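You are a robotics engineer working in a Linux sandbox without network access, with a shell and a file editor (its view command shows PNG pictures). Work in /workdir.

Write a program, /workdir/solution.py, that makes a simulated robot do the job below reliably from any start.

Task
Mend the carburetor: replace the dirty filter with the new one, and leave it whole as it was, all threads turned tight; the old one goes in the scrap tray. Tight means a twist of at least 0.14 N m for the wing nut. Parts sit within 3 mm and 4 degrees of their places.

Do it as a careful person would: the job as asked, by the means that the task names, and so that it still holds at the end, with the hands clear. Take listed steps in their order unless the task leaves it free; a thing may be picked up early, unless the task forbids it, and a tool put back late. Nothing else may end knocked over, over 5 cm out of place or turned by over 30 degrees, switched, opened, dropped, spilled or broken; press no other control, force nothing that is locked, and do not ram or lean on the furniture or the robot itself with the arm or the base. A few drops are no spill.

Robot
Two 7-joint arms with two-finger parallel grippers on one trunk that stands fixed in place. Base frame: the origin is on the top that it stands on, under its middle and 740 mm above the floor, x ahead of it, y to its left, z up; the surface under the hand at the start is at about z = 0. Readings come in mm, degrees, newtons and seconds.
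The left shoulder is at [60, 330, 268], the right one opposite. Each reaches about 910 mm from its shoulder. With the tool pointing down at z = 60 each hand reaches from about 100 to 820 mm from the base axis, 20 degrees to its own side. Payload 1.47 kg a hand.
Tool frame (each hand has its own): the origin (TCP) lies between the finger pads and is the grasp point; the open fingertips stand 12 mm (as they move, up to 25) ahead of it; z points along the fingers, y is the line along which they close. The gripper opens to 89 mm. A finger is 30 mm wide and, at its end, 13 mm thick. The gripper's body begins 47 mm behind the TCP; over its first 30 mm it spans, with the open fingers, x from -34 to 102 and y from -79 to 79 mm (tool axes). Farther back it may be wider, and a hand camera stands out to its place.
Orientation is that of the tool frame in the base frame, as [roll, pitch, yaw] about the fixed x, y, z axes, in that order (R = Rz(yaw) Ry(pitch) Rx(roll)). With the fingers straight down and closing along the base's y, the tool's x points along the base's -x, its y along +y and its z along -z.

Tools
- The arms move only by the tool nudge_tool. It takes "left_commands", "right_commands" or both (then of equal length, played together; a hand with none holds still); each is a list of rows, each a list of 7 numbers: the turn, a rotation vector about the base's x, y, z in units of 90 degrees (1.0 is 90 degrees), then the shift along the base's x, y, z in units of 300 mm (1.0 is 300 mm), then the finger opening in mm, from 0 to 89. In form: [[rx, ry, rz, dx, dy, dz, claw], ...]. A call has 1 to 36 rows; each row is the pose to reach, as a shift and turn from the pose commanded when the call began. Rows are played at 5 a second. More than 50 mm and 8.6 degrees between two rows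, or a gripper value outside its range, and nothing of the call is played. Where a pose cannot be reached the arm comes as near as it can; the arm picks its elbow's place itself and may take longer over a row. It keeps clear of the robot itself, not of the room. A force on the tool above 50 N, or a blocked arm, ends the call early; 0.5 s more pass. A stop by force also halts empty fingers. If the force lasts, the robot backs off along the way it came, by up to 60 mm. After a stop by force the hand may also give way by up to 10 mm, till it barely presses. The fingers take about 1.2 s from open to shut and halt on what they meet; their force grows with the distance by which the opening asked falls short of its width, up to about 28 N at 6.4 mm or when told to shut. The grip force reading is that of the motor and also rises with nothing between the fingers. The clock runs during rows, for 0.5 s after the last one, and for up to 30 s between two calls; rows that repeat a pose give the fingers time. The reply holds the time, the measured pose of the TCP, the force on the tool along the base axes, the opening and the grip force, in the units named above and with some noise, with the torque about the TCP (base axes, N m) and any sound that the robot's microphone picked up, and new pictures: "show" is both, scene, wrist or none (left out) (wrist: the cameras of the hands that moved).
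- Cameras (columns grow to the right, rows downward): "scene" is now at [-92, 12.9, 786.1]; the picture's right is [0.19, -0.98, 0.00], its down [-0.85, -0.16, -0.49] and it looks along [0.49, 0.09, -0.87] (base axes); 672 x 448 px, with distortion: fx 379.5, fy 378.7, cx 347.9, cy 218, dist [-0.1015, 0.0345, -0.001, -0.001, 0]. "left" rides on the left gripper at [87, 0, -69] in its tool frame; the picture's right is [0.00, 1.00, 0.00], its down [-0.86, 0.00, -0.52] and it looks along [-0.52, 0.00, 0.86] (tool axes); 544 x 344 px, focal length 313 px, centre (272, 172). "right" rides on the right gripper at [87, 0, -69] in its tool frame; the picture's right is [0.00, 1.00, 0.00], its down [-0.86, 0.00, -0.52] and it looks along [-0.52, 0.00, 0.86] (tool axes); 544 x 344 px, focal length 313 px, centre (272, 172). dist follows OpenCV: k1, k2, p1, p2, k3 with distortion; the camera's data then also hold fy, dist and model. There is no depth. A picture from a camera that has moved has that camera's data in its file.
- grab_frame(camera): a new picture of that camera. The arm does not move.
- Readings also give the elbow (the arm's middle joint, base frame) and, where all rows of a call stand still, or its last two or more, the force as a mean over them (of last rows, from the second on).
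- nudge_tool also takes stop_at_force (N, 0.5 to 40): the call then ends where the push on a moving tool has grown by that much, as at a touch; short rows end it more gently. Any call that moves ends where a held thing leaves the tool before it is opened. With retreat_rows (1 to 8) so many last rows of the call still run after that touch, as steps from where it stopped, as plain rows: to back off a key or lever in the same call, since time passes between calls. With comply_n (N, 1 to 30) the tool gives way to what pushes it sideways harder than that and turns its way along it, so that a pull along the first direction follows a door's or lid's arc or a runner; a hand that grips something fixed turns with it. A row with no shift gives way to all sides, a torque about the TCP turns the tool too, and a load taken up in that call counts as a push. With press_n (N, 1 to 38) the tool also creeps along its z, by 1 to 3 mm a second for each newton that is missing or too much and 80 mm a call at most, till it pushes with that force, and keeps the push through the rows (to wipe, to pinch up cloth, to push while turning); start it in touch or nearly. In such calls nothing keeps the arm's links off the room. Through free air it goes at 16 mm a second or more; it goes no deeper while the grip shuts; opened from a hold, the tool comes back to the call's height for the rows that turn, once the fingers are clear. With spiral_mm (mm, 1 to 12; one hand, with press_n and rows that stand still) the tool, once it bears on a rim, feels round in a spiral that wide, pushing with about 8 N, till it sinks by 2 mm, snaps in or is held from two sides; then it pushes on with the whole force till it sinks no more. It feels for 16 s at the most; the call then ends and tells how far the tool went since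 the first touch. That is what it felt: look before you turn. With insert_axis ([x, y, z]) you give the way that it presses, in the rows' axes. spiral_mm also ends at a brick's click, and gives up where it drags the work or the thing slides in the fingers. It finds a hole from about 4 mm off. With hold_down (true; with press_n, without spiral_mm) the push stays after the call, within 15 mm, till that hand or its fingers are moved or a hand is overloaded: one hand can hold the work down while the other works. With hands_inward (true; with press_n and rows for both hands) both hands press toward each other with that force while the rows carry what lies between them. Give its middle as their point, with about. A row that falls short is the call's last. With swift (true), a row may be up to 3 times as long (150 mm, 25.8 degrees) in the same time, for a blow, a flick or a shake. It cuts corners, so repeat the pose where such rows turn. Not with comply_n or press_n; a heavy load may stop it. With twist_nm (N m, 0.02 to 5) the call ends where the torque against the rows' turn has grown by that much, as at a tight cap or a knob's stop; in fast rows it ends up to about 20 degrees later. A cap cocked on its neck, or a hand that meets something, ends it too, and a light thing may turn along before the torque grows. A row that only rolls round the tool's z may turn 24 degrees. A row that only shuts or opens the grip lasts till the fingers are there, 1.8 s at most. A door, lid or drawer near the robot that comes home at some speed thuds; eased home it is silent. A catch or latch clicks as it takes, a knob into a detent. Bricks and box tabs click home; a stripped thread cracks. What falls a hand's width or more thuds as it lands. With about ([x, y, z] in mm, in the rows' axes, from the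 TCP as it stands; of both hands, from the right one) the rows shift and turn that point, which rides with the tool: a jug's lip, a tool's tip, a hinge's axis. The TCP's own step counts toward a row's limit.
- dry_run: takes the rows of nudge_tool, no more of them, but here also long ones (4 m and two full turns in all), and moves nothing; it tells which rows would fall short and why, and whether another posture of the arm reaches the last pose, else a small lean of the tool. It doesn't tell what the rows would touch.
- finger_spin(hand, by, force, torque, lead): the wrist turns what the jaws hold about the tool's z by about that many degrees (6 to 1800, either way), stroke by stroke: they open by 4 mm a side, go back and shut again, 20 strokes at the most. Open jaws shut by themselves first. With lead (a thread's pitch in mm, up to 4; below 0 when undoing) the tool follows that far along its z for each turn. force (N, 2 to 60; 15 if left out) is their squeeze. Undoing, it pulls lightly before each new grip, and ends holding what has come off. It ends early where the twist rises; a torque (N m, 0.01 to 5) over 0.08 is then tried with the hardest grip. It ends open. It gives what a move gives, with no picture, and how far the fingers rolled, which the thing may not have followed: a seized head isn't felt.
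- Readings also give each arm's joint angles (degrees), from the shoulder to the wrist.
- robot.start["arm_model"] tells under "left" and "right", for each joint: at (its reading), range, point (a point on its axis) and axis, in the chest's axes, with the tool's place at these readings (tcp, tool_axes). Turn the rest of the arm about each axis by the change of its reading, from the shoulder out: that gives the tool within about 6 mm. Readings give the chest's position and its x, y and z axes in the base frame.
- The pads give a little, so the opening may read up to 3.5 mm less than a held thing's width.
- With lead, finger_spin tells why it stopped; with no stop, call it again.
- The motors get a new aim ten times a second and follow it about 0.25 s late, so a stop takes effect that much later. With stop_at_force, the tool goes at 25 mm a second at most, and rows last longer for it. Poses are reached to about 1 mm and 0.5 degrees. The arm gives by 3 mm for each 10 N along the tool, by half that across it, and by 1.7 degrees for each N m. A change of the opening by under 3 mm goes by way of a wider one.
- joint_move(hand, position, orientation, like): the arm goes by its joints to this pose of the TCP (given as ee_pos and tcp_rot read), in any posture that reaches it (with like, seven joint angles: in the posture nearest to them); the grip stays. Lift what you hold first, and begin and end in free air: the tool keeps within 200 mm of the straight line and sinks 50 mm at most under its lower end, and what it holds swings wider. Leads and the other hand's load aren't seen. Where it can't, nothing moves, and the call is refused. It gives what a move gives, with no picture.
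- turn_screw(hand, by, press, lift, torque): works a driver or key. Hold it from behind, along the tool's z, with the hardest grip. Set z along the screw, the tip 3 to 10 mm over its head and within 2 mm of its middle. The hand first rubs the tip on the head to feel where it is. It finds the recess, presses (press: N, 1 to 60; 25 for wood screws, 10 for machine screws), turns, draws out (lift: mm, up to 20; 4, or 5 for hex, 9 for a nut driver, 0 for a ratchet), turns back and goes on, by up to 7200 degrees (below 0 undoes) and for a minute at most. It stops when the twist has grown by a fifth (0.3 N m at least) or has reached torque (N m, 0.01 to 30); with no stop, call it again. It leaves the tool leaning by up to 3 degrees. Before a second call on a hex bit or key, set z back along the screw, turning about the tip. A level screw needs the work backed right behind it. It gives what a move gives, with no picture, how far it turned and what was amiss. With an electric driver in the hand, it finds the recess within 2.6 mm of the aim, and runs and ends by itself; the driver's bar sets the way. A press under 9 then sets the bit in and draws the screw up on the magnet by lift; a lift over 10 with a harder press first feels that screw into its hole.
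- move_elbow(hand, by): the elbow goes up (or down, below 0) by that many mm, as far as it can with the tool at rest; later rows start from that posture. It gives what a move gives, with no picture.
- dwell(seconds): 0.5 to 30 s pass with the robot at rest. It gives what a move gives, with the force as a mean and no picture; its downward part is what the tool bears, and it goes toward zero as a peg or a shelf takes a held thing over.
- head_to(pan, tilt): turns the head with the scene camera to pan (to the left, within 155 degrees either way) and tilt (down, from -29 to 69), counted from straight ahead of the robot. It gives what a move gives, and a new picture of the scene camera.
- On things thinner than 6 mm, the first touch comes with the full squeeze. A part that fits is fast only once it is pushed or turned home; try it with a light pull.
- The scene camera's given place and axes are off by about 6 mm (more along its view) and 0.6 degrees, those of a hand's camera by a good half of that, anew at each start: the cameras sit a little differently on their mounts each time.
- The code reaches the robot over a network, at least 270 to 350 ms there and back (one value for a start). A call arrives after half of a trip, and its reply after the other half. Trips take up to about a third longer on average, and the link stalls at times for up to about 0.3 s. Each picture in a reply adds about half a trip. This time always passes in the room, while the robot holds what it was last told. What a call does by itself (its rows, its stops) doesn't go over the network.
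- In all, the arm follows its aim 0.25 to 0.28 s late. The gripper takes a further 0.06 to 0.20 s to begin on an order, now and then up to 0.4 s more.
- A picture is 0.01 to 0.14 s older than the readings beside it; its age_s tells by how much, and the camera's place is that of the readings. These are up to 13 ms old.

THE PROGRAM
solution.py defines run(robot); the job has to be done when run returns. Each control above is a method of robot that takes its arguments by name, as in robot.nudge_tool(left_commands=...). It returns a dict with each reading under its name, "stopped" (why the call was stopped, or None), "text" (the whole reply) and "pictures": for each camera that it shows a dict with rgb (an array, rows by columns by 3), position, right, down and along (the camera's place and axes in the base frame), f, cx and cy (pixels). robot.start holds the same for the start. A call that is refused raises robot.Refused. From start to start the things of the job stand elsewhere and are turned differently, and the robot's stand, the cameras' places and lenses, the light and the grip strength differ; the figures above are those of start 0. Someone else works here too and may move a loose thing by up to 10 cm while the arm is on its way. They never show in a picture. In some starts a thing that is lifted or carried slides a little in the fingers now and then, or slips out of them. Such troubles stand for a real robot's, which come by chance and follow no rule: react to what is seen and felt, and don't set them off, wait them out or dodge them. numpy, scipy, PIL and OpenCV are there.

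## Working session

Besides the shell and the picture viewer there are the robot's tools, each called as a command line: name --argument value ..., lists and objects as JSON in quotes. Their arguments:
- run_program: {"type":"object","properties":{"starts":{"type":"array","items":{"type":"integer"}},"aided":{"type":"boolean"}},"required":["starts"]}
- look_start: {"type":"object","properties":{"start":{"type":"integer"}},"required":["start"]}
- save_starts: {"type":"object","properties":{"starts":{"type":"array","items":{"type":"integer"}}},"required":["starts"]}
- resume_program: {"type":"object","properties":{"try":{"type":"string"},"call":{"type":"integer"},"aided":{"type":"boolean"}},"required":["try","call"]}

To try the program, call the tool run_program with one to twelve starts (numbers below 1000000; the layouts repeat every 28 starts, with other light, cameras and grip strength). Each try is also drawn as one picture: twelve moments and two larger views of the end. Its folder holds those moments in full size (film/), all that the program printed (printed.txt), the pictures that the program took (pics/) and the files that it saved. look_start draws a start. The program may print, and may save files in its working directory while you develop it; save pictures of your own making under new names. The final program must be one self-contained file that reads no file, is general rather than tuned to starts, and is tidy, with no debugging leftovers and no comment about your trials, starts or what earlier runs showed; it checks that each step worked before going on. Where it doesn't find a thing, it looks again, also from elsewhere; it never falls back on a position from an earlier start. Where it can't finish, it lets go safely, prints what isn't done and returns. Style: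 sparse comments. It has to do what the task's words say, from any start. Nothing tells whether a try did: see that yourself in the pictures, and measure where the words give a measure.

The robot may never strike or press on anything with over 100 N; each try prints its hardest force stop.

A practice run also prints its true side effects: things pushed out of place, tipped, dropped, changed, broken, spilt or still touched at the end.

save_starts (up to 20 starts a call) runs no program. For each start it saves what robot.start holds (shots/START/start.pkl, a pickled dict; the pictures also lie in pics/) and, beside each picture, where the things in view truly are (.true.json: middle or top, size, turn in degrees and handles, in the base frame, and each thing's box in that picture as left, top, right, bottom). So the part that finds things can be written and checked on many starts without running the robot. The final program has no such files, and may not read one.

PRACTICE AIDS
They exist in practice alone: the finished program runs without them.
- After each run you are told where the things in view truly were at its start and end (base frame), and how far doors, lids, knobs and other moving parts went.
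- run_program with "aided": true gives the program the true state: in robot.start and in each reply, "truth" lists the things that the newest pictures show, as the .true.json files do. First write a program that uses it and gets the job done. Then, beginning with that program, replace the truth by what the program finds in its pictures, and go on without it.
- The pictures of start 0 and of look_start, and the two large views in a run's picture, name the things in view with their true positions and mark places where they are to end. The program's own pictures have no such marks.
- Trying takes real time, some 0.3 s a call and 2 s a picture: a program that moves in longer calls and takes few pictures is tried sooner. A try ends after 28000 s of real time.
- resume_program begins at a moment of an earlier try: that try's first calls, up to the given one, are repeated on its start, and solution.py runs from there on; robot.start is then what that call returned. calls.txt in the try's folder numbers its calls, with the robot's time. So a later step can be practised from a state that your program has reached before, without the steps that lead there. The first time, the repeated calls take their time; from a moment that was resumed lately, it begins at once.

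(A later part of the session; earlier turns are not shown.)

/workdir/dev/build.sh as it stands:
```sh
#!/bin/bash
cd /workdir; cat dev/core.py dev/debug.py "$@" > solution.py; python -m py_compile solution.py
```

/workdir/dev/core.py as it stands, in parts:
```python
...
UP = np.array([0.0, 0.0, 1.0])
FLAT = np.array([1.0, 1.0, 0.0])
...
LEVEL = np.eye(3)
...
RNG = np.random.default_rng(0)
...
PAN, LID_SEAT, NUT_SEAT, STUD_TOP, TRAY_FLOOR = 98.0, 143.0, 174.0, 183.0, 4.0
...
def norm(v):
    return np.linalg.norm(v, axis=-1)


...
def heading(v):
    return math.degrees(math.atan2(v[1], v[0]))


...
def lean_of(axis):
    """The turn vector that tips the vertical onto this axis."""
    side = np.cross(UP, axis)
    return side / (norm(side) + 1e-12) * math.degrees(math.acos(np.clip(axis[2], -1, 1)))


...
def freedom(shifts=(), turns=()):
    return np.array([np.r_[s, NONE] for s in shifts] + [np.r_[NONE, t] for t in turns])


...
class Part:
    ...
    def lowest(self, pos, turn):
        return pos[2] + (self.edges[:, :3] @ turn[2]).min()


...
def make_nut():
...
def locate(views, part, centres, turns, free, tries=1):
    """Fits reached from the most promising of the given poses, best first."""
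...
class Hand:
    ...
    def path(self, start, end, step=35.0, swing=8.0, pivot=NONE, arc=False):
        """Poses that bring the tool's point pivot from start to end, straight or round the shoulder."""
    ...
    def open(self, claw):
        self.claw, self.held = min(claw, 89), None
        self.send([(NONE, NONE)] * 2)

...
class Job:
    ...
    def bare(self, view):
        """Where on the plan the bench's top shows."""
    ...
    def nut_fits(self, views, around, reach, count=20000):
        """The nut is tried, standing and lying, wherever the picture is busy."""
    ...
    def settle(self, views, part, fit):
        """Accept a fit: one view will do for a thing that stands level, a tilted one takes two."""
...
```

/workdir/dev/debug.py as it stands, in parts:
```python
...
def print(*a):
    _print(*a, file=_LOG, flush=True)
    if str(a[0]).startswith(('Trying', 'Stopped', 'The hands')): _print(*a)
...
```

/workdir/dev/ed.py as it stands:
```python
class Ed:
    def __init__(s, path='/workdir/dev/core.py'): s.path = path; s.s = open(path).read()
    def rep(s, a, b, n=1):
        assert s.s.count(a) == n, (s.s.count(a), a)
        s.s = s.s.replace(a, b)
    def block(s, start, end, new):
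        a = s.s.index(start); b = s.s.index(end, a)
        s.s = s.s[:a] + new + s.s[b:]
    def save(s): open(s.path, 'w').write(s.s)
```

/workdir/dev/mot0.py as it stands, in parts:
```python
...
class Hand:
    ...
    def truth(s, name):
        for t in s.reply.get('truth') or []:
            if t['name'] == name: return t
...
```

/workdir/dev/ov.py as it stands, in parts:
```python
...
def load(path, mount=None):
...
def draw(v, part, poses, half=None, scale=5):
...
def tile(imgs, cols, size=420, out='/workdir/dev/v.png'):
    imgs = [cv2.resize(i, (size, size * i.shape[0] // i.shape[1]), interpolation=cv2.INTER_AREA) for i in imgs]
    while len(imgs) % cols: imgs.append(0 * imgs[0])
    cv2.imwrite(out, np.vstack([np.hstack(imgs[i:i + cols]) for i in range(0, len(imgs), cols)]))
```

```bash
cd /workdir && grep -E "DROPPED|^find|Trying|^lower|leant|heard|RAISED" runs/027_start45/log.txt | cut -c1-200; grep -n -B22 -A8 "^Trying" runs/027_start45/log.txt | cut -c1-200
```

```text
find  wing nut [ 459.1 -278.1    0. ] yaw 82 tilt 0.0 e0.75 c1.00 s1.00 TRUE [458.0, -279.0, 10.0] yaw -97.0 tilt 0 err [ 1.1  0.9 -0.5]
#### DROPPED near {'name': 'wing nut', 'centre': [342.0, -86.0, 10.0], 'size': [38.0, 14.0, 19.0], 'yaw': 115.0, 'tilt': 0, 'foot_top_z': [0.0, 19.0]}
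find  wing nut [343.6 -86.5   0. ] yaw 113 tilt 0.0 e0.75 c0.98 s1.00 TRUE [342.0, -86.0, 10.0] yaw 115.0 tilt 0 err [ 1.6 -0.5 -0.5]
     >> heard: thud
Trying again: the wing nut slipped out.
find  wing nut [ 393.7 -209.3    0. ] yaw 110 tilt 0.0 e0.75 c0.99 s1.00 TRUE [392.0, -208.0, 10.0] yaw 110.0 tilt 0 err [ 1.7 -1.3 -0.5]
#### DROPPED wing {'name': 'wing nut', 'centre': [382.0, -293.0, 10.0], 'size': [38.0, 14.0, 19.0], 'yaw': 50.0, 'tilt': 0, 'foot_top_z': [0.0, 19.0]}
find  wing nut [ 383.5 -293.3    0. ] yaw -130 tilt 0.0 e0.76 c0.97 s1.00 TRUE [382.0, -293.0, 10.0] yaw 50.0 tilt 0 err [ 1.5 -0.3 -0.5]
#### DROPPED near {'name': 'wing nut', 'centre': [231.0, -59.0, 10.0], 'size': [38.0, 14.0, 19.0], 'yaw': 29.0, 'tilt': 0, 'foot_top_z': [0.0, 19.0]}
find  wing nut [230.9 -59.6   0. ] yaw -152 tilt 0.0 e0.73 c0.98 s1.00 TRUE [231.0, -59.0, 10.0] yaw 29.0 tilt 0 err [-0.1 -0.6 -0.5]
lower 0.0 wing nut [ 385.2 -154.8   -0. ] yaw -64 tilt 0.3 e0.81 c0.87 s1.00 TRUE [386.0, -155.0, 10.0] yaw -35.0 tilt 0 err [-0.8  0.2 -0.5]
find  wing nut [ 386.2 -154.9    0. ] yaw 143 tilt 0.0 e0.71 c1.00 s1.00 TRUE [386.0, -155.0, 10.0] yaw -36.0 tilt 0 err [ 0.2  0.1 -0.5]
#### DROPPED lie {'name': 'wing nut', 'centre': [386.0, -339.0, 10.0], 'size': [38.0, 14.0, 19.0], 'yaw': 174.0, 'tilt': 0, 'foot_top_z': [0.0, 19.0]}
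find  wing nut [ 386.8 -339.1    0. ] yaw 173 tilt 0.0 e0.75 c0.92 s1.00 TRUE [386.0, -339.0, 10.0] yaw 174.0 tilt 0 err [ 0.8 -0.1 -0.5]
#### DROPPED lie {'name': 'wing nut', 'centre': [401.0, -241.0, 10.0], 'size': [38.0, 14.0, 19.0], 'yaw': 135.0, 'tilt': 0, 'foot_top_z': [0.0, 19.0]}
find  wing nut [ 401.6 -241.9    0. ] yaw -46 tilt 0.0 e0.75 c0.98 s1.00 TRUE [401.0, -241.0, 10.0] yaw 135.0 tilt 0 err [ 0.6 -0.9 -0.5]
#### DROPPED wing {'name': 'wing nut', 'centre': [329.0, -317.0, 10.0], 'size': [38.0, 14.0, 19.0], 'yaw': 52.0, 'tilt': 0, 'foot_top_z': [0.0, 19.0]}
find  wing nut [ 330.5 -317.6   -0. ] yaw -129 tilt 0.0 e0.78 c0.98 s1.00 TRUE [329.0, -317.0, 10.0] yaw 52.0 tilt 0 err [ 1.5 -0.6 -0.5]
23-  . r nudge 6  [354.3, -112.2, 259.9] a-245 l20 w 60.1 F [0.7 0.6 0.6] Mz 0.01 j3 -2 j7 83 el 4 t 442.9
24-  pic 3 right
25-#### DROPPED near {'name': 'wing nut', 'centre': [342.0, -86.0, 10.0], 'size': [38.0, 14.0, 19.0], 'yaw': 115.0, 'tilt': 0, 'foot_top_z': [0.0, 19.0]}
26-  . r nudge 5  [371.8, -137.0, 260.1] a-240 l0 w 80.0 F [-0.3  0.  -0.1] Mz -0.03 j3 6 j7 90 el 5 t 445.4
27-  pic 4 right
28-  search wing nut [343.6 -86.5   0. ] t0 e0.76 c0.98 s1.00 sc0.17 | [343.6 -86.5  -0. ] t0 e0.75 c0.98 s1.00 sc0.17 | [255.7 -32.    0. ] t0 e0.43 c1.00 s1.00 sc0.12 0.5s
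29-settle True wing nut [343.6 -86.5   0. ] yaw 113 tilt 0.0 e0.75 c0.98 s1.00 TRUE [342.0, -86.0, 10.0] yaw 115.0 tilt 0 err [ 1.6 -0.5 -0.5]
30-find  wing nut [343.6 -86.5   0. ] yaw 113 tilt 0.0 e0.75 c0.98 s1.00 TRUE [342.0, -86.0, 10.0] yaw 115.0 tilt 0 err [ 1.6 -0.5 -0.5]
31-  . r nudge 5  [352.6, -107.1, 260.1] a-247 l20 w 56.1 F [0.3 0.3 0.2] Mz 0.0 j3 -1 j7 84 el 3 t 448.6
32-  . r nudge 7  [353.0, -107.4, 80.6] a-247 l20 w 56.1 F [-0.1  0.3  0.4] Mz -0.02 j3 1 j7 68 el 91 t 450.8
33-   pred 0 el 88 vs 91 dq [ 1  0 -1  0  0  0  0]
34-  pic 5 right
35-track 0.2 wing nut [343.4 -86.6   0. ] yaw 114 tilt 0.0 e0.78 c0.84 s1.00 TRUE [342.0, -86.0, 10.0] yaw 115.0 tilt 0 err [ 1.4 -0.6 -0.5]
36-  . r nudge 2  [350.2, -102.2, 67.3] a-247 l20 w 56.1 F [ 0.1 -0.2  0.1] Mz 0.03 j3 1 j7 66 el 100 t 452.7
37-  . r nudge 9 {'stop_at_force': 6} [345.5, -90.2, 29.8] a-247 l20 w 56.1 F [-0.5  0.5 -0.2] Mz -0.03 j3 4 j7 60 el 128 t 455.3
38-  . r nudge 2  [345.3, -90.3, 29.7] a-246 l20 w 14.4 F [-0.1 -0.1 -0.1] Mz 0.01 j3 4 j7 60 el 128 t 457.3
39-  . r nudge 5  [347.3, -95.2, 44.5] a-246 l20 w 14.4 F [-0.6 -0.8  0. ] Mz 0.01 j3 3 j7 63 el 116 t 459.1
40-  pic 6 scene
41-free_spot [ 390. -215.    0.] wing nut [345.6 -91.4  14.8] yaw 0 tilt 0.0 e0.78 c0.84 s1.00 TRUE [345.0, -90.0, 24.0] yaw 114.0 tilt 0 err [ 0.6 -1.4  0.3]
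42-  . r nudge 8  [346.9, -94.7, 261.0] a-246 l20 w 14.4 F [-0.2  1.2 -0.5] Mz -0.01 j3 -1 j7 86 el 3 t 462.5
43-  . r nudge 5  [392.0, -219.7, 260.2] a-246 l20 w 4.3 F [-0.2  0.4 -0.5] Mz 0.0 j3 -12 j7 70 el 10 t 464.3
44-     >> heard: thud
45:Trying again: the wing nut slipped out.
46-  . r nudge 2  [391.9, -219.3, 260.2] a-246 l20 w 47.6 F [-0.2  0.   0. ] Mz 0.03 j3 -12 j7 70 el 10 t 466.1
47-recover  wing nut [ 390.3 -215.8  230.5] yaw 0 tilt 0.2 e0.78 c0.84 s1.00 TRUE [392.0, -208.0, 10.0] yaw 110.0 tilt 0 err [ -1.7  -7.8 230. ]
48-  . r nudge 5  [420.7, -267.8, 260.3] a-240 l0 w 79.6 F [-0.1 -1.1 -0.5] Mz 0.01 j3 -6 j7 72 el 7 t 468.1
49-  pic 7 right
50-  search wing nut [ 393.7 -209.3    0. ] t0 e0.77 c0.99 s1.00 sc0.17 | [ 393.6 -209.2    0. ] t0 e0.74 c0.99 s1.00 sc0.17 | [ 392.4 -203.3    5.5] t49 e0.70 c0.87 s1.00 sc0.15 0.7s
51-settle True wing nut [ 393.7 -209.3    0. ] yaw 110 tilt 0.0 e0.75 c0.99 s1.00 TRUE [392.0, -208.0, 10.0] yaw 110.0 tilt 0 err [ 1.7 -1.3 -0.5]
52-find  wing nut [ 393.7 -209.3    0. ] yaw 110 tilt 0.0 e0.75 c0.99 s1.00 TRUE [392.0, -208.0, 10.0] yaw 110.0 tilt 0 err [ 1.7 -1.3 -0.5]
53-  . r nudge 3  [393.7, -208.5, 260.0] a-250 l0 w 47.5 F [0.1 0.1 0.3] Mz 0.0 j3 0 j7 91 el -3 t 470.9
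```

```bash
cd /workdir && cat > dev/t15.py <<'EOF'
import sys, time; sys.path.insert(0, '/workdir/dev')
from ov import *
class R:
    start = pickle.load(open('/workdir/shots/17/start.pkl', 'rb'))
j = Job(R); j.stud = np.array([301., 30, 0]); j.lid.pos = j.stud + LID_SEAT * UP; j.old.pos = np.array([280., 310, 4]); j.new.pos = j.stud + PAN * UP; j.tray.pos = j.stud + [-20, 280, 0]
d = '/workdir/runs/024_start45/'
j.bare(load(d + '000_scene.pkl'))
def show(fits): print(' | '.join(f'{f.pos} t{norm(lean_of(f.turn[:, 2])):.0f} e{f.edges:.2f} c{f.colour:.2f} sc{f.score:.2f}' for f in fits[:4]))
a, b = load(d + '008_right.pkl'), load(d + '009_right.pkl')
print(a.truth['wing nut'])
ims = []
for views in ([a], [b], [b, a]):
    for _ in range(3):
        fits = j.nut_fits(views, np.array([420., -340, 0]), 150); show(fits)
    ims.append(draw(views[0], j.nut, [(fits[0].pos, fits[0].turn)]))
print(j.settle([b, a], j.nut, fits[0]), j.nut.pos, j.nut.tilt, heading(j.nut.turn[:, 0]))
for n in ('010', '011'):
    v = load(d + n + '_scene.pkl')
    for _ in range(2): show(j.nut_fits([v], j.stud, 450))
tile(ims, 3)
EOF
python dev/t15.py
```

```text
{'name': 'wing nut', 'centre': [431.0, -370.0, 11.0], 'size': [38.0, 14.0, 19.0], 'yaw': -170.0, 'tilt': 50, 'foot_top_z': [-9.0, 32.0]}
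[ 435.8 -359.6    5.5] t49 e0.53 c1.00 sc0.11 | [ 435.9 -359.6    5.5] t49 e0.53 c1.00 sc0.11 | [ 435.8 -359.6    5.5] t49 e0.53 c1.00 sc0.11 | [ 434.9 -362.6    5.5] t49 e0.56 c0.99 sc0.11
[ 435.9 -359.7    5.5] t49 e0.53 c1.00 sc0.11 | [ 435.9 -359.6    5.5] t49 e0.53 c1.00 sc0.11 | [ 434.9 -362.6    5.5] t49 e0.56 c0.99 sc0.11 | [ 434.9 -362.6    5.5] t49 e0.55 c0.99 sc0.11
[ 435.9 -359.6    5.5] t49 e0.53 c1.00 sc0.11 | [ 435.9 -359.6    5.5] t49 e0.53 c1.00 sc0.11 | [ 435.9 -359.6    5.5] t49 e0.54 c1.00 sc0.11 | [ 434.9 -362.6    5.5] t49 e0.56 c0.99 sc0.11
[ 436.9 -362.7    5.5] t49 e0.59 c0.99 sc0.12 | [ 436.8 -362.7    5.5] t49 e0.59 c0.99 sc0.12 | [ 439.2 -358.1    5.5] t49 e0.53 c0.92 sc0.10 | [ 439.1 -358.2    5.5] t49 e0.53 c0.91 sc0.10
[ 436.8 -362.7    5.5] t49 e0.60 c0.99 sc0.12 | [ 436.9 -362.6    5.5] t49 e0.59 c0.99 sc0.12 | [ 437.  -362.6    5.5] t49 e0.58 c0.99 sc0.12 | [ 439.3 -358.1    5.5] t49 e0.53 c0.92 sc0.10
[ 436.9 -362.6    5.5] t49 e0.59 c0.99 sc0.12 | [ 436.9 -362.7    5.5] t49 e0.59 c0.99 sc0.12 | [ 436.8 -362.7    5.5] t49 e0.60 c0.99 sc0.12 | [ 439.2 -358.2    5.5] t49 e0.53 c0.92 sc0.10
[ 435.5 -362.4    5.5] t49 e0.56 c0.99 sc0.11 | [ 435.5 -362.4    5.5] t49 e0.57 c0.99 sc0.11 | [ 437.9 -359.1    5.5] t49 e0.54 c0.93 sc0.10 | [ 437.9 -359.2    5.5] t49 e0.54 c0.93 sc0.10
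[ 435.5 -362.4    5.5] t49 e0.57 c0.98 sc0.11 | [ 435.6 -362.4    5.5] t49 e0.57 c0.99 sc0.11 | [ 437.9 -359.2    5.5] t49 e0.54 c0.93 sc0.10 | [ 434.6 -364.5    0. ] t0 e0.54 c0.59 sc0.08
[ 435.5 -362.5    5.5] t49 e0.57 c0.98 sc0.11 | [ 435.5 -362.4    5.5] t49 e0.57 c0.99 sc0.11 | [ 437.9 -359.2    5.5] t49 e0.54 c0.94 sc0.10 | [ 437.8 -359.2    5.5] t49 e0.54 c0.93 sc0.10
True [ 436.  -361.1    6.7] 57.82154202457688 6.318712082723244
[248.2  98.6   5.5] t49 e0.56 c1.00 sc0.12 | [248.3  98.6   5.5] t49 e0.56 c1.00 sc0.12 | [253.1 217.7  54. ] t0 e0.55 c1.00 sc0.12 | [249.3  94.2   0. ] t0 e0.61 c1.00 sc0.12
[248.2  98.7   5.5] t49 e0.57 c1.00 sc0.12 | [305.3 117.    0. ] t0 e0.60 c1.00 sc0.12 | [238.8 106.7   7.3] t90 e0.60 c0.92 sc0.12 | [271.9  10.9 163.3] t90 e0.55 c1.00 sc0.12
[226.  319.2   0. ] t0 e0.49 c1.00 sc0.13 | [225.4 323.4   5.5] t49 e0.46 c1.00 sc0.13 | [341.3 285.7   0. ] t0 e0.53 c1.00 sc0.12 | [341.2 285.7   0. ] t0 e0.53 c1.00 sc0.12
[161.9 386.6   7.3] t90 e0.46 c1.00 sc0.13 | [203.2 293.8  54. ] t0 e0.50 c1.00 sc0.13 | [164.8 384.1  11.3] t120 e0.49 c1.00 sc0.12 | [241.8 105.5   7.3] t90 e0.66 c0.94 sc0.12
```

View /workdir/dev/v.png

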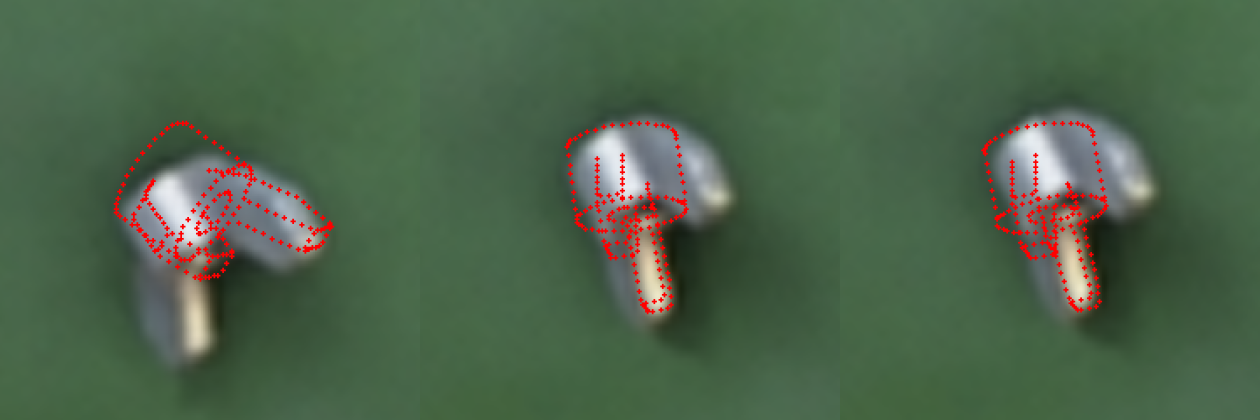

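```bash
cd /workdir && cat > dev/t16.py <<'EOF'
import sys, time; sys.path.insert(0, '/workdir/dev')
from ov import *
nut = make_nut()
d = '/workdir/runs/024_start45/'
a, b = load(d + '008_right.pkl'), load(d + '009_right.pkl')
n = 40000
turns = Rotation.random(n, random_state=0).as_matrix()
centres = np.array([432, -370, 11.]) + RNG.normal(0, 1.5, (n, 3)) - 9.5 * turns[:, :, 2]
fits = locate([a, b], nut, centres, turns, freedom(2 * LEVEL, 6 * LEVEL), 8)
for f in fits:
    print(f.pos, Rotation.from_matrix(f.turn).as_euler('ZXZ', degrees=True), f'e{f.edges:.2f} sc{f.score:.3f} low {nut.lowest(f.pos, f.turn):.1f}', f.pos + 9.5 * f.turn[:, 2])
tile([draw(v, nut, [(fits[0].pos, fits[0].turn)]) for v in (a, b)], 2)
EOF
python dev/t16.py
```

```text
[ 435.5 -362.4    5.9] [-19.7  51.3  38.7] e0.69 sc0.168 low 0.3 [ 433.  -369.3   11.9]
[ 435.5 -362.3    6. ] [-19.7  51.2  38.8] e0.68 sc0.168 low 0.3 [ 433.  -369.3   11.9]
[ 435.4 -362.4    5.9] [ -19.8   51.2 -141.1] e0.69 sc0.168 low 0.2 [ 432.9 -369.3   11.9]
[ 435.5 -362.3    6. ] [ -19.7   51.3 -141.2] e0.69 sc0.168 low 0.3 [ 433.  -369.3   12. ]
[ 435.5 -362.4    5.9] [ -19.9   51.1 -141. ] e0.68 sc0.168 low 0.2 [ 432.9 -369.3   11.9]
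[ 435.5 -362.3    6. ] [ -19.7   51.2 -141.1] e0.69 sc0.168 low 0.3 [ 433.  -369.3   12. ]
[ 434.1 -360.7    1. ] [-24.3  82.5 109.6] e0.59 sc0.121 low -15.2 [ 430.2 -369.3    2.3]
[ 435.3 -369.3   -6.5] [-95.8  44.2 134.7] e0.59 sc0.113 low -11.6 [ 428.7 -368.6    0.3]
```

View /workdir/dev/v.png

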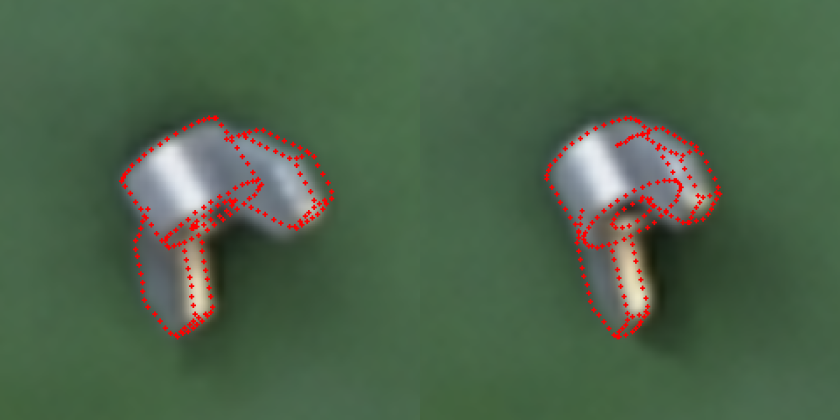

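```bash
cd /workdir && python - <<'EOF'
import sys; sys.path.insert(0, '/workdir/dev')
from ed import Ed
e = Ed()
e.rep("""NUT_RESTS = np.array([(0, 0, 0), (0, 0, 0), (49, 90, 5.5), (90, 16, 7.3), (90, -16, 7.3), (120, 0, 11.3)])
""", """NUT_RESTS = np.array([(0, 0, 0)] * 3 + [(51, 39, 5.7), (51, -39, 5.7), (90, 16, 7.3), (90, -16, 7.3), (120, 0, 11.3)])
""")
e.rep("""            resting = part.lowest(fit.pos, fit.turn) < 1
            free = freedom(LEVEL[:2], [3 * UP, 6 * fit.turn[:, 2]]) if resting else freedom(2 * LEVEL, 3 * LEVEL)
""", """            free = freedom(LEVEL[:2], [3 * UP]) if fit.pos[2] < 1 else freedom(2 * LEVEL, 4 * LEVEL)
""")
e.rep("def nut_fits(self, views, around, reach, count=20000):", "def nut_fits(self, views, around, reach, count=24000):")
e.rep("""        tips = spot * FLAT + (nut.lowest(nut.pos, nut.turn) + 1.5 + 15 * abs(axes[2, 0])) * UP
""", """        tips = spot * FLAT + (max(nut.lowest(nut.pos, nut.turn), 0) + 1.5 + 15 * abs(axes[2, 0])) * UP
""")
e.save()
EOF
python dev/t15.py | cut -c1-150; bash dev/build.sh
```

```text
{'name': 'wing nut', 'centre': [431.0, -370.0, 11.0], 'size': [38.0, 14.0, 19.0], 'yaw': -170.0, 'tilt': 50, 'foot_top_z': [-9.0, 32.0]}
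[ 435.1 -362.6    5.7] t51 e0.76 c1.00 sc0.18 | [ 435.1 -362.6    5.7] t51 e0.76 c1.00 sc0.18 | [ 439.2 -366.1    5.7] t51 e0.57 c0.99 sc0.12 | [ 434.
[ 435.2 -362.6    5.7] t51 e0.75 c1.00 sc0.18 | [ 435.2 -362.6    5.7] t51 e0.75 c1.00 sc0.18 | [ 439.1 -366.1    5.7] t51 e0.57 c0.99 sc0.12 | [ 434.
[ 435.2 -362.6    5.7] t51 e0.75 c1.00 sc0.18 | [ 435.2 -362.6    5.7] t51 e0.76 c1.00 sc0.18 | [ 439.1 -366.1    5.7] t51 e0.57 c0.99 sc0.12 | [ 434.
[ 435.9 -362.4    5.7] t51 e0.64 c1.00 sc0.16 | [ 435.9 -362.4    5.7] t51 e0.64 c1.00 sc0.16 | [ 440.2 -371.9    5.7] t51 e0.52 c0.92 sc0.10 | [ 440.
[ 435.8 -362.4    5.7] t51 e0.64 c1.00 sc0.16 | [ 435.9 -362.4    5.7] t51 e0.64 c1.00 sc0.16 | [ 440.3 -371.4    5.7] t51 e0.52 c0.92 sc0.10 | [ 440.
[ 435.9 -362.4    5.7] t51 e0.64 c1.00 sc0.16 | [ 435.9 -362.4    5.7] t51 e0.64 c1.00 sc0.16 | [ 440.3 -371.9    5.7] t51 e0.51 c0.91 sc0.10 | [ 440.
[ 435.4 -362.5    5.7] t51 e0.68 c1.00 sc0.17 | [ 435.4 -362.5    5.7] t51 e0.68 c1.00 sc0.17 | [ 439.4 -366.7    5.7] t51 e0.54 c0.89 sc0.10 | [ 439.
[ 435.4 -362.5    5.7] t51 e0.68 c1.00 sc0.17 | [ 435.4 -362.5    5.7] t51 e0.68 c1.00 sc0.17 | [ 439.4 -366.7    5.7] t51 e0.54 c0.89 sc0.10 | [ 439.
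[ 435.4 -362.5    5.7] t51 e0.68 c1.00 sc0.17 | [ 439.4 -366.7    5.7] t51 e0.54 c0.89 sc0.10 | [ 443.9 -378.5    7.3] t90 e0.60 c0.59 sc0.09 | [ 432.
True [ 435.5 -362.4    5.9] 51.02589617098176 7.112444362612694
[249.3  94.2   0. ] t0 e0.61 c1.00 sc0.12 | [305.3 117.4   0. ] t0 e0.60 c1.00 sc0.12 | [289.1 -20.1   0. ] t0 e0.59 c1.00 sc0.12 | [238.8 106.7   7.3
[295.5 379.8   7.3] t90 e0.60 c0.97 sc0.12 | [278.8 234.2   0. ] t0 e0.55 c1.00 sc0.12 | [249.3  94.2   0. ] t0 e0.60 c1.00 sc0.12 | [249.3  94.2   0.
[210.  327.5   7.3] t90 e0.59 c1.00 sc0.14 | [203.5 294.1  54. ] t0 e0.48 c1.00 sc0.13 | [243.7 -17.3   5.7] t51 e0.52 c0.94 sc0.12 | [361.8 208.7   9
[224.  316.9   4. ] t0 e0.50 c1.00 sc0.13 | [349.9 285.8  11.3] t120 e0.52 c1.00 sc0.13 | [348.7 288.8   7.3] t90 e0.55 c0.98 sc0.13 | [247.7  96.1   
```

run_program --starts '[56,57,58,59,60,61,62,63,64,65,81,77]' --aided true

```text
start 56: the program ran to its end; ended at 572 s after 262 calls; force stops 0; side effects: none; picture: runs/028_start56/film.png
truly, at the start (base frame, mm): new filter middle [353.0, -87.0, 25.0], turned -36.0 degrees; air cleaner top middle [300.0, 80.0, 159.0], turned 90.0 degrees; wing nut middle [300.0, 80.0, 184.0], turned 90.0 degrees; dirty filter middle [300.0, 80.0, 123.0], turned 90.0 degrees; air scrap top [280.0, 360.0, 4.0], turned 90.0 degrees; scrap tray middle [280.0, 360.0, 18.0], turned 90.0 degrees
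truly, at the end (base frame, mm): new filter middle [300.0, 81.0, 123.0], turned -36.0 degrees; air cleaner top middle [301.0, 81.0, 159.0], turned 89.0 degrees; wing nut middle [300.0, 80.0, 183.0], turned -114.0 degrees; dirty filter middle [279.0, 358.0, 29.0], turned 68.0 degrees; air scrap top [280.0, 360.0, 4.0], turned 90.0 degrees; scrap tray middle [280.0, 360.0, 18.0], turned 90.0 degrees

start 57: the program ran to its end; ended at 596 s after 263 calls; force stops 0; side effects: none; picture: runs/028_start57/film.png
truly, at the start (base frame, mm): new filter middle [249.0, -228.0, 25.0], turned -10.0 degrees; air cleaner top middle [300.0, 30.0, 159.0], turned 90.0 degrees; wing nut middle [300.0, 30.0, 184.0], turned 90.0 degrees; dirty filter middle [300.0, 30.0, 123.0], turned 90.0 degrees; air scrap top [280.0, 310.0, 4.0], turned 90.0 degrees; scrap tray middle [280.0, 310.0, 18.0], turned 90.0 degrees
truly, at the end (base frame, mm): new filter middle [300.0, 30.0, 123.0], turned -10.0 degrees; air cleaner top middle [300.0, 30.0, 158.0], turned 93.0 degrees; wing nut middle [300.0, 30.0, 183.0], turned -125.0 degrees; dirty filter middle [279.0, 310.0, 29.0], turned 91.0 degrees; air scrap top [280.0, 310.0, 4.0], turned 90.0 degrees

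start 58: the program ran to its end; ended at 611 s after 275 calls; force stops 0; side effects: none; picture: runs/028_start58/film.png
truly, at the start (base frame, mm): new filter middle [201.0, -141.0, 25.0], turned 35.0 degrees; air cleaner top middle [300.0, 130.0, 159.0], turned 90.0 degrees; wing nut middle [300.0, 130.0, 184.0], turned 90.0 degrees; dirty filter middle [300.0, 130.0, 123.0], turned 90.0 degrees; air scrap top [280.0, 410.0, 4.0], turned 90.0 degrees
truly, at the end (base frame, mm): new filter middle [300.0, 131.0, 123.0], turned 35.0 degrees; air cleaner top middle [300.0, 131.0, 158.0], turned 90.0 degrees; wing nut middle [300.0, 130.0, 183.0], turned -116.0 degrees; dirty filter middle [282.0, 408.0, 29.0], turned 99.0 degrees; air scrap top [280.0, 410.0, 4.0], turned 90.0 degrees; scrap tray middle [280.0, 410.0, 18.0], turned 90.0 degrees
Trying again: missed the lid.

start 59: the program ran to its end; ended at 583 s after 260 calls; force stops 0; side effects: none; picture: runs/028_start59/film.png
truly, at the start (base frame, mm): new filter middle [292.0, -227.0, 25.0], turned -101.0 degrees; air cleaner top middle [300.0, 30.0, 159.0], turned 90.0 degrees; wing nut middle [300.0, 30.0, 184.0], turned 90.0 degrees; dirty filter middle [300.0, 30.0, 123.0], turned 90.0 degrees; air scrap top [280.0, 310.0, 4.0], turned 90.0 degrees; scrap tray middle [280.0, 310.0, 18.0], turned 90.0 degrees
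truly, at the end (base frame, mm): new filter middle [301.0, 30.0, 123.0], turned -103.0 degrees; air cleaner top middle [301.0, 30.0, 158.0], turned 89.0 degrees; wing nut middle [300.0, 30.0, 183.0], turned -122.0 degrees; dirty filter middle [281.0, 309.0, 29.0], turned -2.0 degrees; air scrap top [280.0, 310.0, 4.0], turned 90.0 degrees

start 60: the program ran to its end; ended at 573 s after 265 calls; force stops 0; side effects: none; picture: runs/028_start60/film.png
truly, at the start (base frame, mm): new filter middle [285.0, -148.0, 25.0], turned 154.0 degrees; air cleaner top middle [300.0, 30.0, 159.0], turned 90.0 degrees; wing nut middle [300.0, 30.0, 184.0], turned 90.0 degrees; dirty filter middle [300.0, 30.0, 123.0], turned 90.0 degrees; air scrap top [280.0, 310.0, 4.0], turned 90.0 degrees; scrap tray middle [280.0, 310.0, 18.0], turned 90.0 degrees
truly, at the end (base frame, mm): new filter middle [300.0, 31.0, 123.0], turned 153.0 degrees; air cleaner top middle [301.0, 30.0, 158.0], turned 89.0 degrees; wing nut middle [300.0, 30.0, 183.0], turned -125.0 degrees; dirty filter middle [280.0, 309.0, 29.0], turned -2.0 degrees; air scrap top [280.0, 310.0, 4.0], turned 90.0 degrees

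start 61: the program ran to its end; ended at 657 s after 294 calls; force stops 0; side effects: none; picture: runs/028_start61/film.png
truly, at the start (base frame, mm): new filter middle [282.0, -168.0, 25.0], turned 86.0 degrees; air cleaner top middle [300.0, 30.0, 159.0], turned 90.0 degrees; wing nut middle [300.0, 30.0, 184.0], turned 90.0 degrees; dirty filter middle [300.0, 30.0, 123.0], turned 90.0 degrees; air scrap top [280.0, 310.0, 4.0], turned 90.0 degrees; scrap tray middle [280.0, 310.0, 18.0], turned 90.0 degrees
truly, at the end (base frame, mm): new filter middle [299.0, 30.0, 123.0], turned 82.0 degrees; air cleaner top middle [300.0, 30.0, 158.0], turned 86.0 degrees; wing nut middle [300.0, 30.0, 183.0], turned 95.0 degrees; dirty filter middle [283.0, 313.0, 29.0], turned -96.0 degrees; air scrap top [280.0, 310.0, 4.0], turned 90.0 degrees
Trying again: the dirty filter slipped out.
Trying again: the new filter slipped out.

start 62: the program ran to its end; ended at 621 s after 282 calls; force stops 0; side effects: none; picture: runs/028_start62/film.png
truly, at the start (base frame, mm): new filter middle [216.0, -120.0, 25.0], turned 53.0 degrees; air cleaner top middle [300.0, 130.0, 159.0], turned 90.0 degrees; wing nut middle [300.0, 130.0, 184.0], turned 90.0 degrees; dirty filter middle [300.0, 130.0, 123.0], turned 90.0 degrees; air scrap top [280.0, 410.0, 4.0], turned 90.0 degrees; scrap tray middle [280.0, 410.0, 18.0], turned 90.0 degrees
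truly, at the end (base frame, mm): new filter middle [300.0, 130.0, 123.0], turned 52.0 degrees; air cleaner top middle [300.0, 131.0, 158.0], turned 89.0 degrees; wing nut middle [300.0, 130.0, 183.0], turned 99.0 degrees; dirty filter middle [280.0, 407.0, 29.0], turned 101.0 degrees; air scrap top [280.0, 410.0, 4.0], turned 90.0 degrees; scrap tray middle [280.0, 410.0, 18.0], turned 90.0 degrees
Trying again: the dirty filter slipped out.

start 63: the program ran to its end; ended at 616 s after 263 calls; force stops 0; side effects: none; picture: runs/028_start63/film.png
truly, at the start (base frame, mm): new filter middle [208.0, -161.0, 25.0], turned 51.0 degrees; air cleaner top middle [300.0, 130.0, 159.0], turned 90.0 degrees; wing nut middle [300.0, 130.0, 184.0], turned 90.0 degrees; dirty filter middle [300.0, 130.0, 123.0], turned 90.0 degrees; air scrap top [280.0, 410.0, 4.0], turned 90.0 degrees
truly, at the end (base frame, mm): new filter middle [300.0, 130.0, 123.0], turned 50.0 degrees; air cleaner top middle [301.0, 130.0, 159.0], turned 89.0 degrees; wing nut middle [300.0, 130.0, 183.0], turned -112.0 degrees; dirty filter middle [279.0, 410.0, 29.0], turned 99.0 degrees; air scrap top [280.0, 410.0, 4.0], turned 90.0 degrees; scrap tray middle [280.0, 410.0, 18.0], turned 90.0 degrees

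start 64: the program ran to its end; ended at 586 s after 264 calls; force stops 0; side effects: none; picture: runs/028_start64/film.png
truly, at the start (base frame, mm): new filter middle [302.0, -143.0, 25.0], turned 64.0 degrees; air cleaner top middle [300.0, 80.0, 159.0], turned 90.0 degrees; wing nut middle [300.0, 80.0, 184.0], turned 90.0 degrees; dirty filter middle [300.0, 80.0, 123.0], turned 90.0 degrees; air scrap top [280.0, 360.0, 4.0], turned 90.0 degrees; scrap tray middle [280.0, 360.0, 18.0], turned 90.0 degrees
truly, at the end (base frame, mm): new filter middle [300.0, 79.0, 123.0], turned 64.0 degrees; air cleaner top middle [301.0, 80.0, 158.0], turned 89.0 degrees; wing nut middle [300.0, 80.0, 183.0], turned -119.0 degrees; dirty filter middle [278.0, 361.0, 29.0], turned 68.0 degrees; air scrap top [280.0, 360.0, 4.0], turned 90.0 degrees; scrap tray middle [280.0, 360.0, 18.0], turned 90.0 degrees

start 65: the program ran to its end; ended at 600 s after 268 calls; force stops 0; side effects: none; picture: runs/028_start65/film.png
truly, at the start (base frame, mm): new filter middle [180.0, -174.0, 25.0], turned 90.0 degrees; air cleaner top middle [300.0, 130.0, 159.0], turned 90.0 degrees; wing nut middle [300.0, 130.0, 184.0], turned 90.0 degrees; dirty filter middle [300.0, 130.0, 123.0], turned 90.0 degrees; air scrap top [280.0, 410.0, 4.0], turned 90.0 degrees; scrap tray middle [280.0, 410.0, 18.0], turned 90.0 degrees
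truly, at the end (base frame, mm): new filter middle [299.0, 130.0, 123.0], turned 89.0 degrees; air cleaner top middle [300.0, 130.0, 158.0], turned 90.0 degrees; wing nut middle [300.0, 130.0, 183.0], turned -118.0 degrees; dirty filter middle [278.0, 409.0, 29.0], turned 99.0 degrees; air scrap top [280.0, 410.0, 4.0], turned 90.0 degrees; scrap tray middle [280.0, 410.0, 18.0], turned 90.0 degrees

start 81: the program ran to its end; ended at 605 s after 266 calls; force stops 0; side effects: none; picture: runs/028_start81/film.png
truly, at the start (base frame, mm): new filter middle [370.0, -288.0, 25.0], turned -95.0 degrees; air cleaner top middle [300.0, 30.0, 159.0], turned 90.0 degrees; wing nut middle [300.0, 30.0, 184.0], turned 90.0 degrees; dirty filter middle [300.0, 30.0, 123.0], turned 90.0 degrees; air scrap top [280.0, 310.0, 4.0], turned 90.0 degrees; scrap tray middle [280.0, 310.0, 18.0], turned 90.0 degrees
truly, at the end (base frame, mm): new filter middle [301.0, 29.0, 123.0], turned -96.0 degrees; air cleaner top middle [301.0, 30.0, 158.0], turned 89.0 degrees; wing nut middle [300.0, 30.0, 183.0], turned -122.0 degrees; dirty filter middle [279.0, 309.0, 29.0], turned 91.0 degrees; air scrap top [280.0, 310.0, 4.0], turned 90.0 degrees

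start 77: the program ran to its end; ended at 635 s after 287 calls; force stops 0; side effects: none; picture: runs/028_start77/film.png
truly, at the start (base frame, mm): new filter middle [296.0, -294.0, 25.0], turned -161.0 degrees; air cleaner top middle [300.0, 30.0, 159.0], turned 90.0 degrees; wing nut middle [300.0, 30.0, 184.0], turned 90.0 degrees; dirty filter middle [300.0, 30.0, 123.0], turned 90.0 degrees; air scrap top [280.0, 310.0, 4.0], turned 90.0 degrees; scrap tray middle [280.0, 310.0, 18.0], turned 90.0 degrees
truly, at the end (base frame, mm): new filter middle [301.0, 30.0, 123.0], turned -162.0 degrees; air cleaner top middle [301.0, 31.0, 158.0], turned 90.0 degrees; wing nut middle [300.0, 30.0, 183.0], turned -121.0 degrees; dirty filter middle [280.0, 308.0, 29.0], turned -2.0 degrees; air scrap top [280.0, 310.0, 4.0], turned 90.0 degrees
Trying again: the lid slipped out.
Trying again: the lid slipped out.
```

```bash
cd /workdir; for d in runs/028_*; do echo "== $d"; grep -E "leant|ELBOW|heard|RAISED|^Trying|^Stopped" $d/log.txt | cut -c1-170; grep -E "twist_nm': 0.3" $d/log.txt | cut -c1-170; cat $d/printed.txt | tail -3 | cut -c1-200; done; grep -n -B14 -A14 "^tighten" runs/028_start56/log.txt | cut -c1-220
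```

```text
== runs/028_start56
  . r nudge 35 {'twist_nm': 0.3} [300.1, 80.3, 199.2] a-135 l0 w 15.7 F [ 0.1 -0.6  0.8] Mz 0.0 j3 29 j7 17 el 101 t 563.2
== runs/028_start57
  . r nudge 35 {'twist_nm': 0.3} [300.9, 30.6, 199.9] a-145 l0 w 15.6 F [-0.4  0.5  0.7] Mz 0.02 j3 27 j7 19 el 64 t 586.4
== runs/028_start58
Trying again: missed the lid.
  . r nudge 35 {'twist_nm': 0.3} [300.3, 130.8, 199.5] a-137 l1 w 15.6 F [-0.2 -1.3  0.5] Mz 0.05 j3 -7 j7 19 el 102 t 601.8
Trying again: missed the lid.
== runs/028_start59
  . r nudge 35 {'twist_nm': 0.3} [299.9, 30.0, 199.4] a-144 l0 w 15.7 F [ 0.1 -0.5 -0.5] Mz 0.03 j3 25 j7 18 el 65 t 574.2
== runs/028_start60
  . r nudge 35 {'twist_nm': 0.3} [301.0, 31.0, 199.5] a-145 l0 w 15.6 F [ 0.6  1.3 -0.6] Mz 0.06 j3 28 j7 20 el 67 t 564.0
== runs/028_start61
Trying again: the dirty filter slipped out.
Trying again: the new filter slipped out.
  . r nudge 35 {'twist_nm': 0.3} [299.6, 28.2, 199.3] a-105 l0 w 15.7 F [-0.1 -0.1 -0.2] Mz 0.03 j3 26 j7 -21 el 64 t 648.6
Trying again: the dirty filter slipped out.
Trying again: the new filter slipped out.
== runs/028_start62
Trying again: the dirty filter slipped out.
  . r nudge 35 {'twist_nm': 0.3} [299.9, 127.0, 199.4] a-102 l1 w 15.6 F [ 0.2  0.9 -0.1] Mz 0.16 j3 22 j7 -13 el 124 t 612.3
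Trying again: the dirty filter slipped out.
== runs/028_start63
  . r nudge 35 {'twist_nm': 0.3} [300.6, 130.7, 199.5] a-133 l1 w 15.4 F [ 0.8 -0.4  0.7] Mz 0.03 j3 12 j7 18 el 118 t 606.2
== runs/028_start64
  . r nudge 35 {'twist_nm': 0.3} [299.7, 79.6, 199.2] a-141 l0 w 15.6 F [-1.6  0.  -1.1] Mz 0.1 j3 29 j7 22 el 98 t 576.2
== runs/028_start65
  . r nudge 35 {'twist_nm': 0.3} [300.4, 130.7, 199.9] a-138 l0 w 15.5 F [-0.3  0.1  0.5] Mz -0.05 j3 12 j7 22 el 118 t 590.9
== runs/028_start77
Trying again: the lid slipped out.
Trying again: the lid slipped out.
  . r nudge 35 {'twist_nm': 0.3} [299.7, 29.7, 199.2] a-142 l0 w 15.6 F [-0.3  1.4 -0.1] Mz -0.02 j3 25 j7 16 el 65 t 625.1
Trying again: the lid slipped out.
Trying again: the lid slipped out.
== runs/028_start81
  . r nudge 35 {'twist_nm': 0.3} [301.0, 31.1, 200.2] a-143 l1 w 15.6 F [ 1.2 -0.1  0. ] Mz 0.04 j3 28 j7 18 el 64 t 595.1
352-  . r nudge 10  [298.7, 80.6, 200.5] a-89 l0 w 47.9 F [0.8 0.1 0.3] Mz -0.06 j3 30 j7 -30 el 103 t 525.2
353-  . r nudge 2  [299.9, 80.6, 200.6] a-89 l0 w 14.4 F [ 1.6  0.5 -0.1] Mz 0.0 j3 30 j7 -30 el 103 t 527.2
354-  . r nudge 32 {'twist_nm': 0.15} [299.9, 79.5, 200.2] a-269 l0 w 14.4 F [ 1.8 -1.5  0.1] Mz 0.04 j3 25 j7 150 el 97 t 534.4
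355-  . r nudge 2  [298.6, 80.4, 200.1] a-269 l0 w 48.2 F [ 0.4 -0.1 -0.1] Mz -0.01 j3 26 j7 150 el 96 t 536.3
356-  . r nudge 10  [298.2, 80.6, 200.4] a-89 l0 w 48.2 F [-0.6  0.7  0.1] Mz -0.04 j3 30 j7 -30 el 101 t 539.2
357-  . r nudge 2  [299.9, 80.5, 200.5] a-89 l0 w 14.3 F [1.6 0.6 0.1] Mz -0.01 j3 30 j7 -30 el 101 t 541.1
358-  . r nudge 32 {'twist_nm': 0.15} [299.9, 79.5, 199.8] a-269 l0 w 14.3 F [ 3.  -2.9 -0.2] Mz 0.03 j3 25 j7 150 el 99 t 548.4
359-  . r nudge 2  [298.7, 80.5, 199.8] a-269 l0 w 47.7 F [ 0.2 -0.2  0.3] Mz -0.03 j3 26 j7 150 el 97 t 550.2
360-  . r nudge 10  [298.8, 80.6, 199.3] a-88 l0 w 47.7 F [0.5 0.7 0.4] Mz 0.02 j3 30 j7 -30 el 101 t 553.0
361-  . r nudge 2  [299.9, 80.8, 199.3] a-89 l0 w 14.4 F [1.7 0.5 0. ] Mz -0.01 j3 30 j7 -30 el 101 t 554.8
362-  . r nudge 32 {'twist_nm': 0.15} [300.1, 80.5, 199.3] a-106 l0 w 14.4 F [ 0.5 -1.  -0.1] Mz -0.02 j3 30 j7 -13 el 101 t 556.9
363-     >> stopped in row 4 (right hand): the torque grew by the amount asked; the commanded pose is now the measured one
364-  . r nudge 35 {'twist_nm': 0.3} [300.1, 80.3, 199.2] a-135 l0 w 15.7 F [ 0.1 -0.6  0.8] Mz 0.0 j3 29 j7 17 el 101 t 563.2
365-     >> stopped in row 22 (right hand): the torque grew by the amount asked; the commanded pose is now the measured one
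366:tighten True 
367-  . r nudge 2  [300.0, 80.4, 199.2] a-135 l0 w 70.4 F [0.  0.  0.2] Mz -0.02 j3 29 j7 16 el 101 t 565.2
368-  . r nudge 2  [298.9, 80.5, 224.2] a-135 l0 w 70.4 F [ 0.   0.3 -0.5] Mz 0.05 j3 29 j7 15 el 93 t 566.4
369-  pic 38 right
370-nut_on_stud True wing nut [299.7  80.9 173.6] yaw 66 tilt 0.0 e0.74 c1.00 s1.00 TRUE [300.0, 80.0, 183.0] yaw -114.0 tilt 0 err [-0.3  0.9  0.1]
371-  . r nudge 4  [299.0, 80.5, 319.9] a-135 l0 w 70.4 F [-0.2  0.2  0.8] Mz 0.0 j3 29 j7 14 el 82 t 568.7
372-  . r joint 0  [394.8, -565.3, 380.0] a-105 l0 w 70.4 F [1.1 0.  0. ] Mz -0.01 j3 -46 j7 -97 el 11 t 571.9
```

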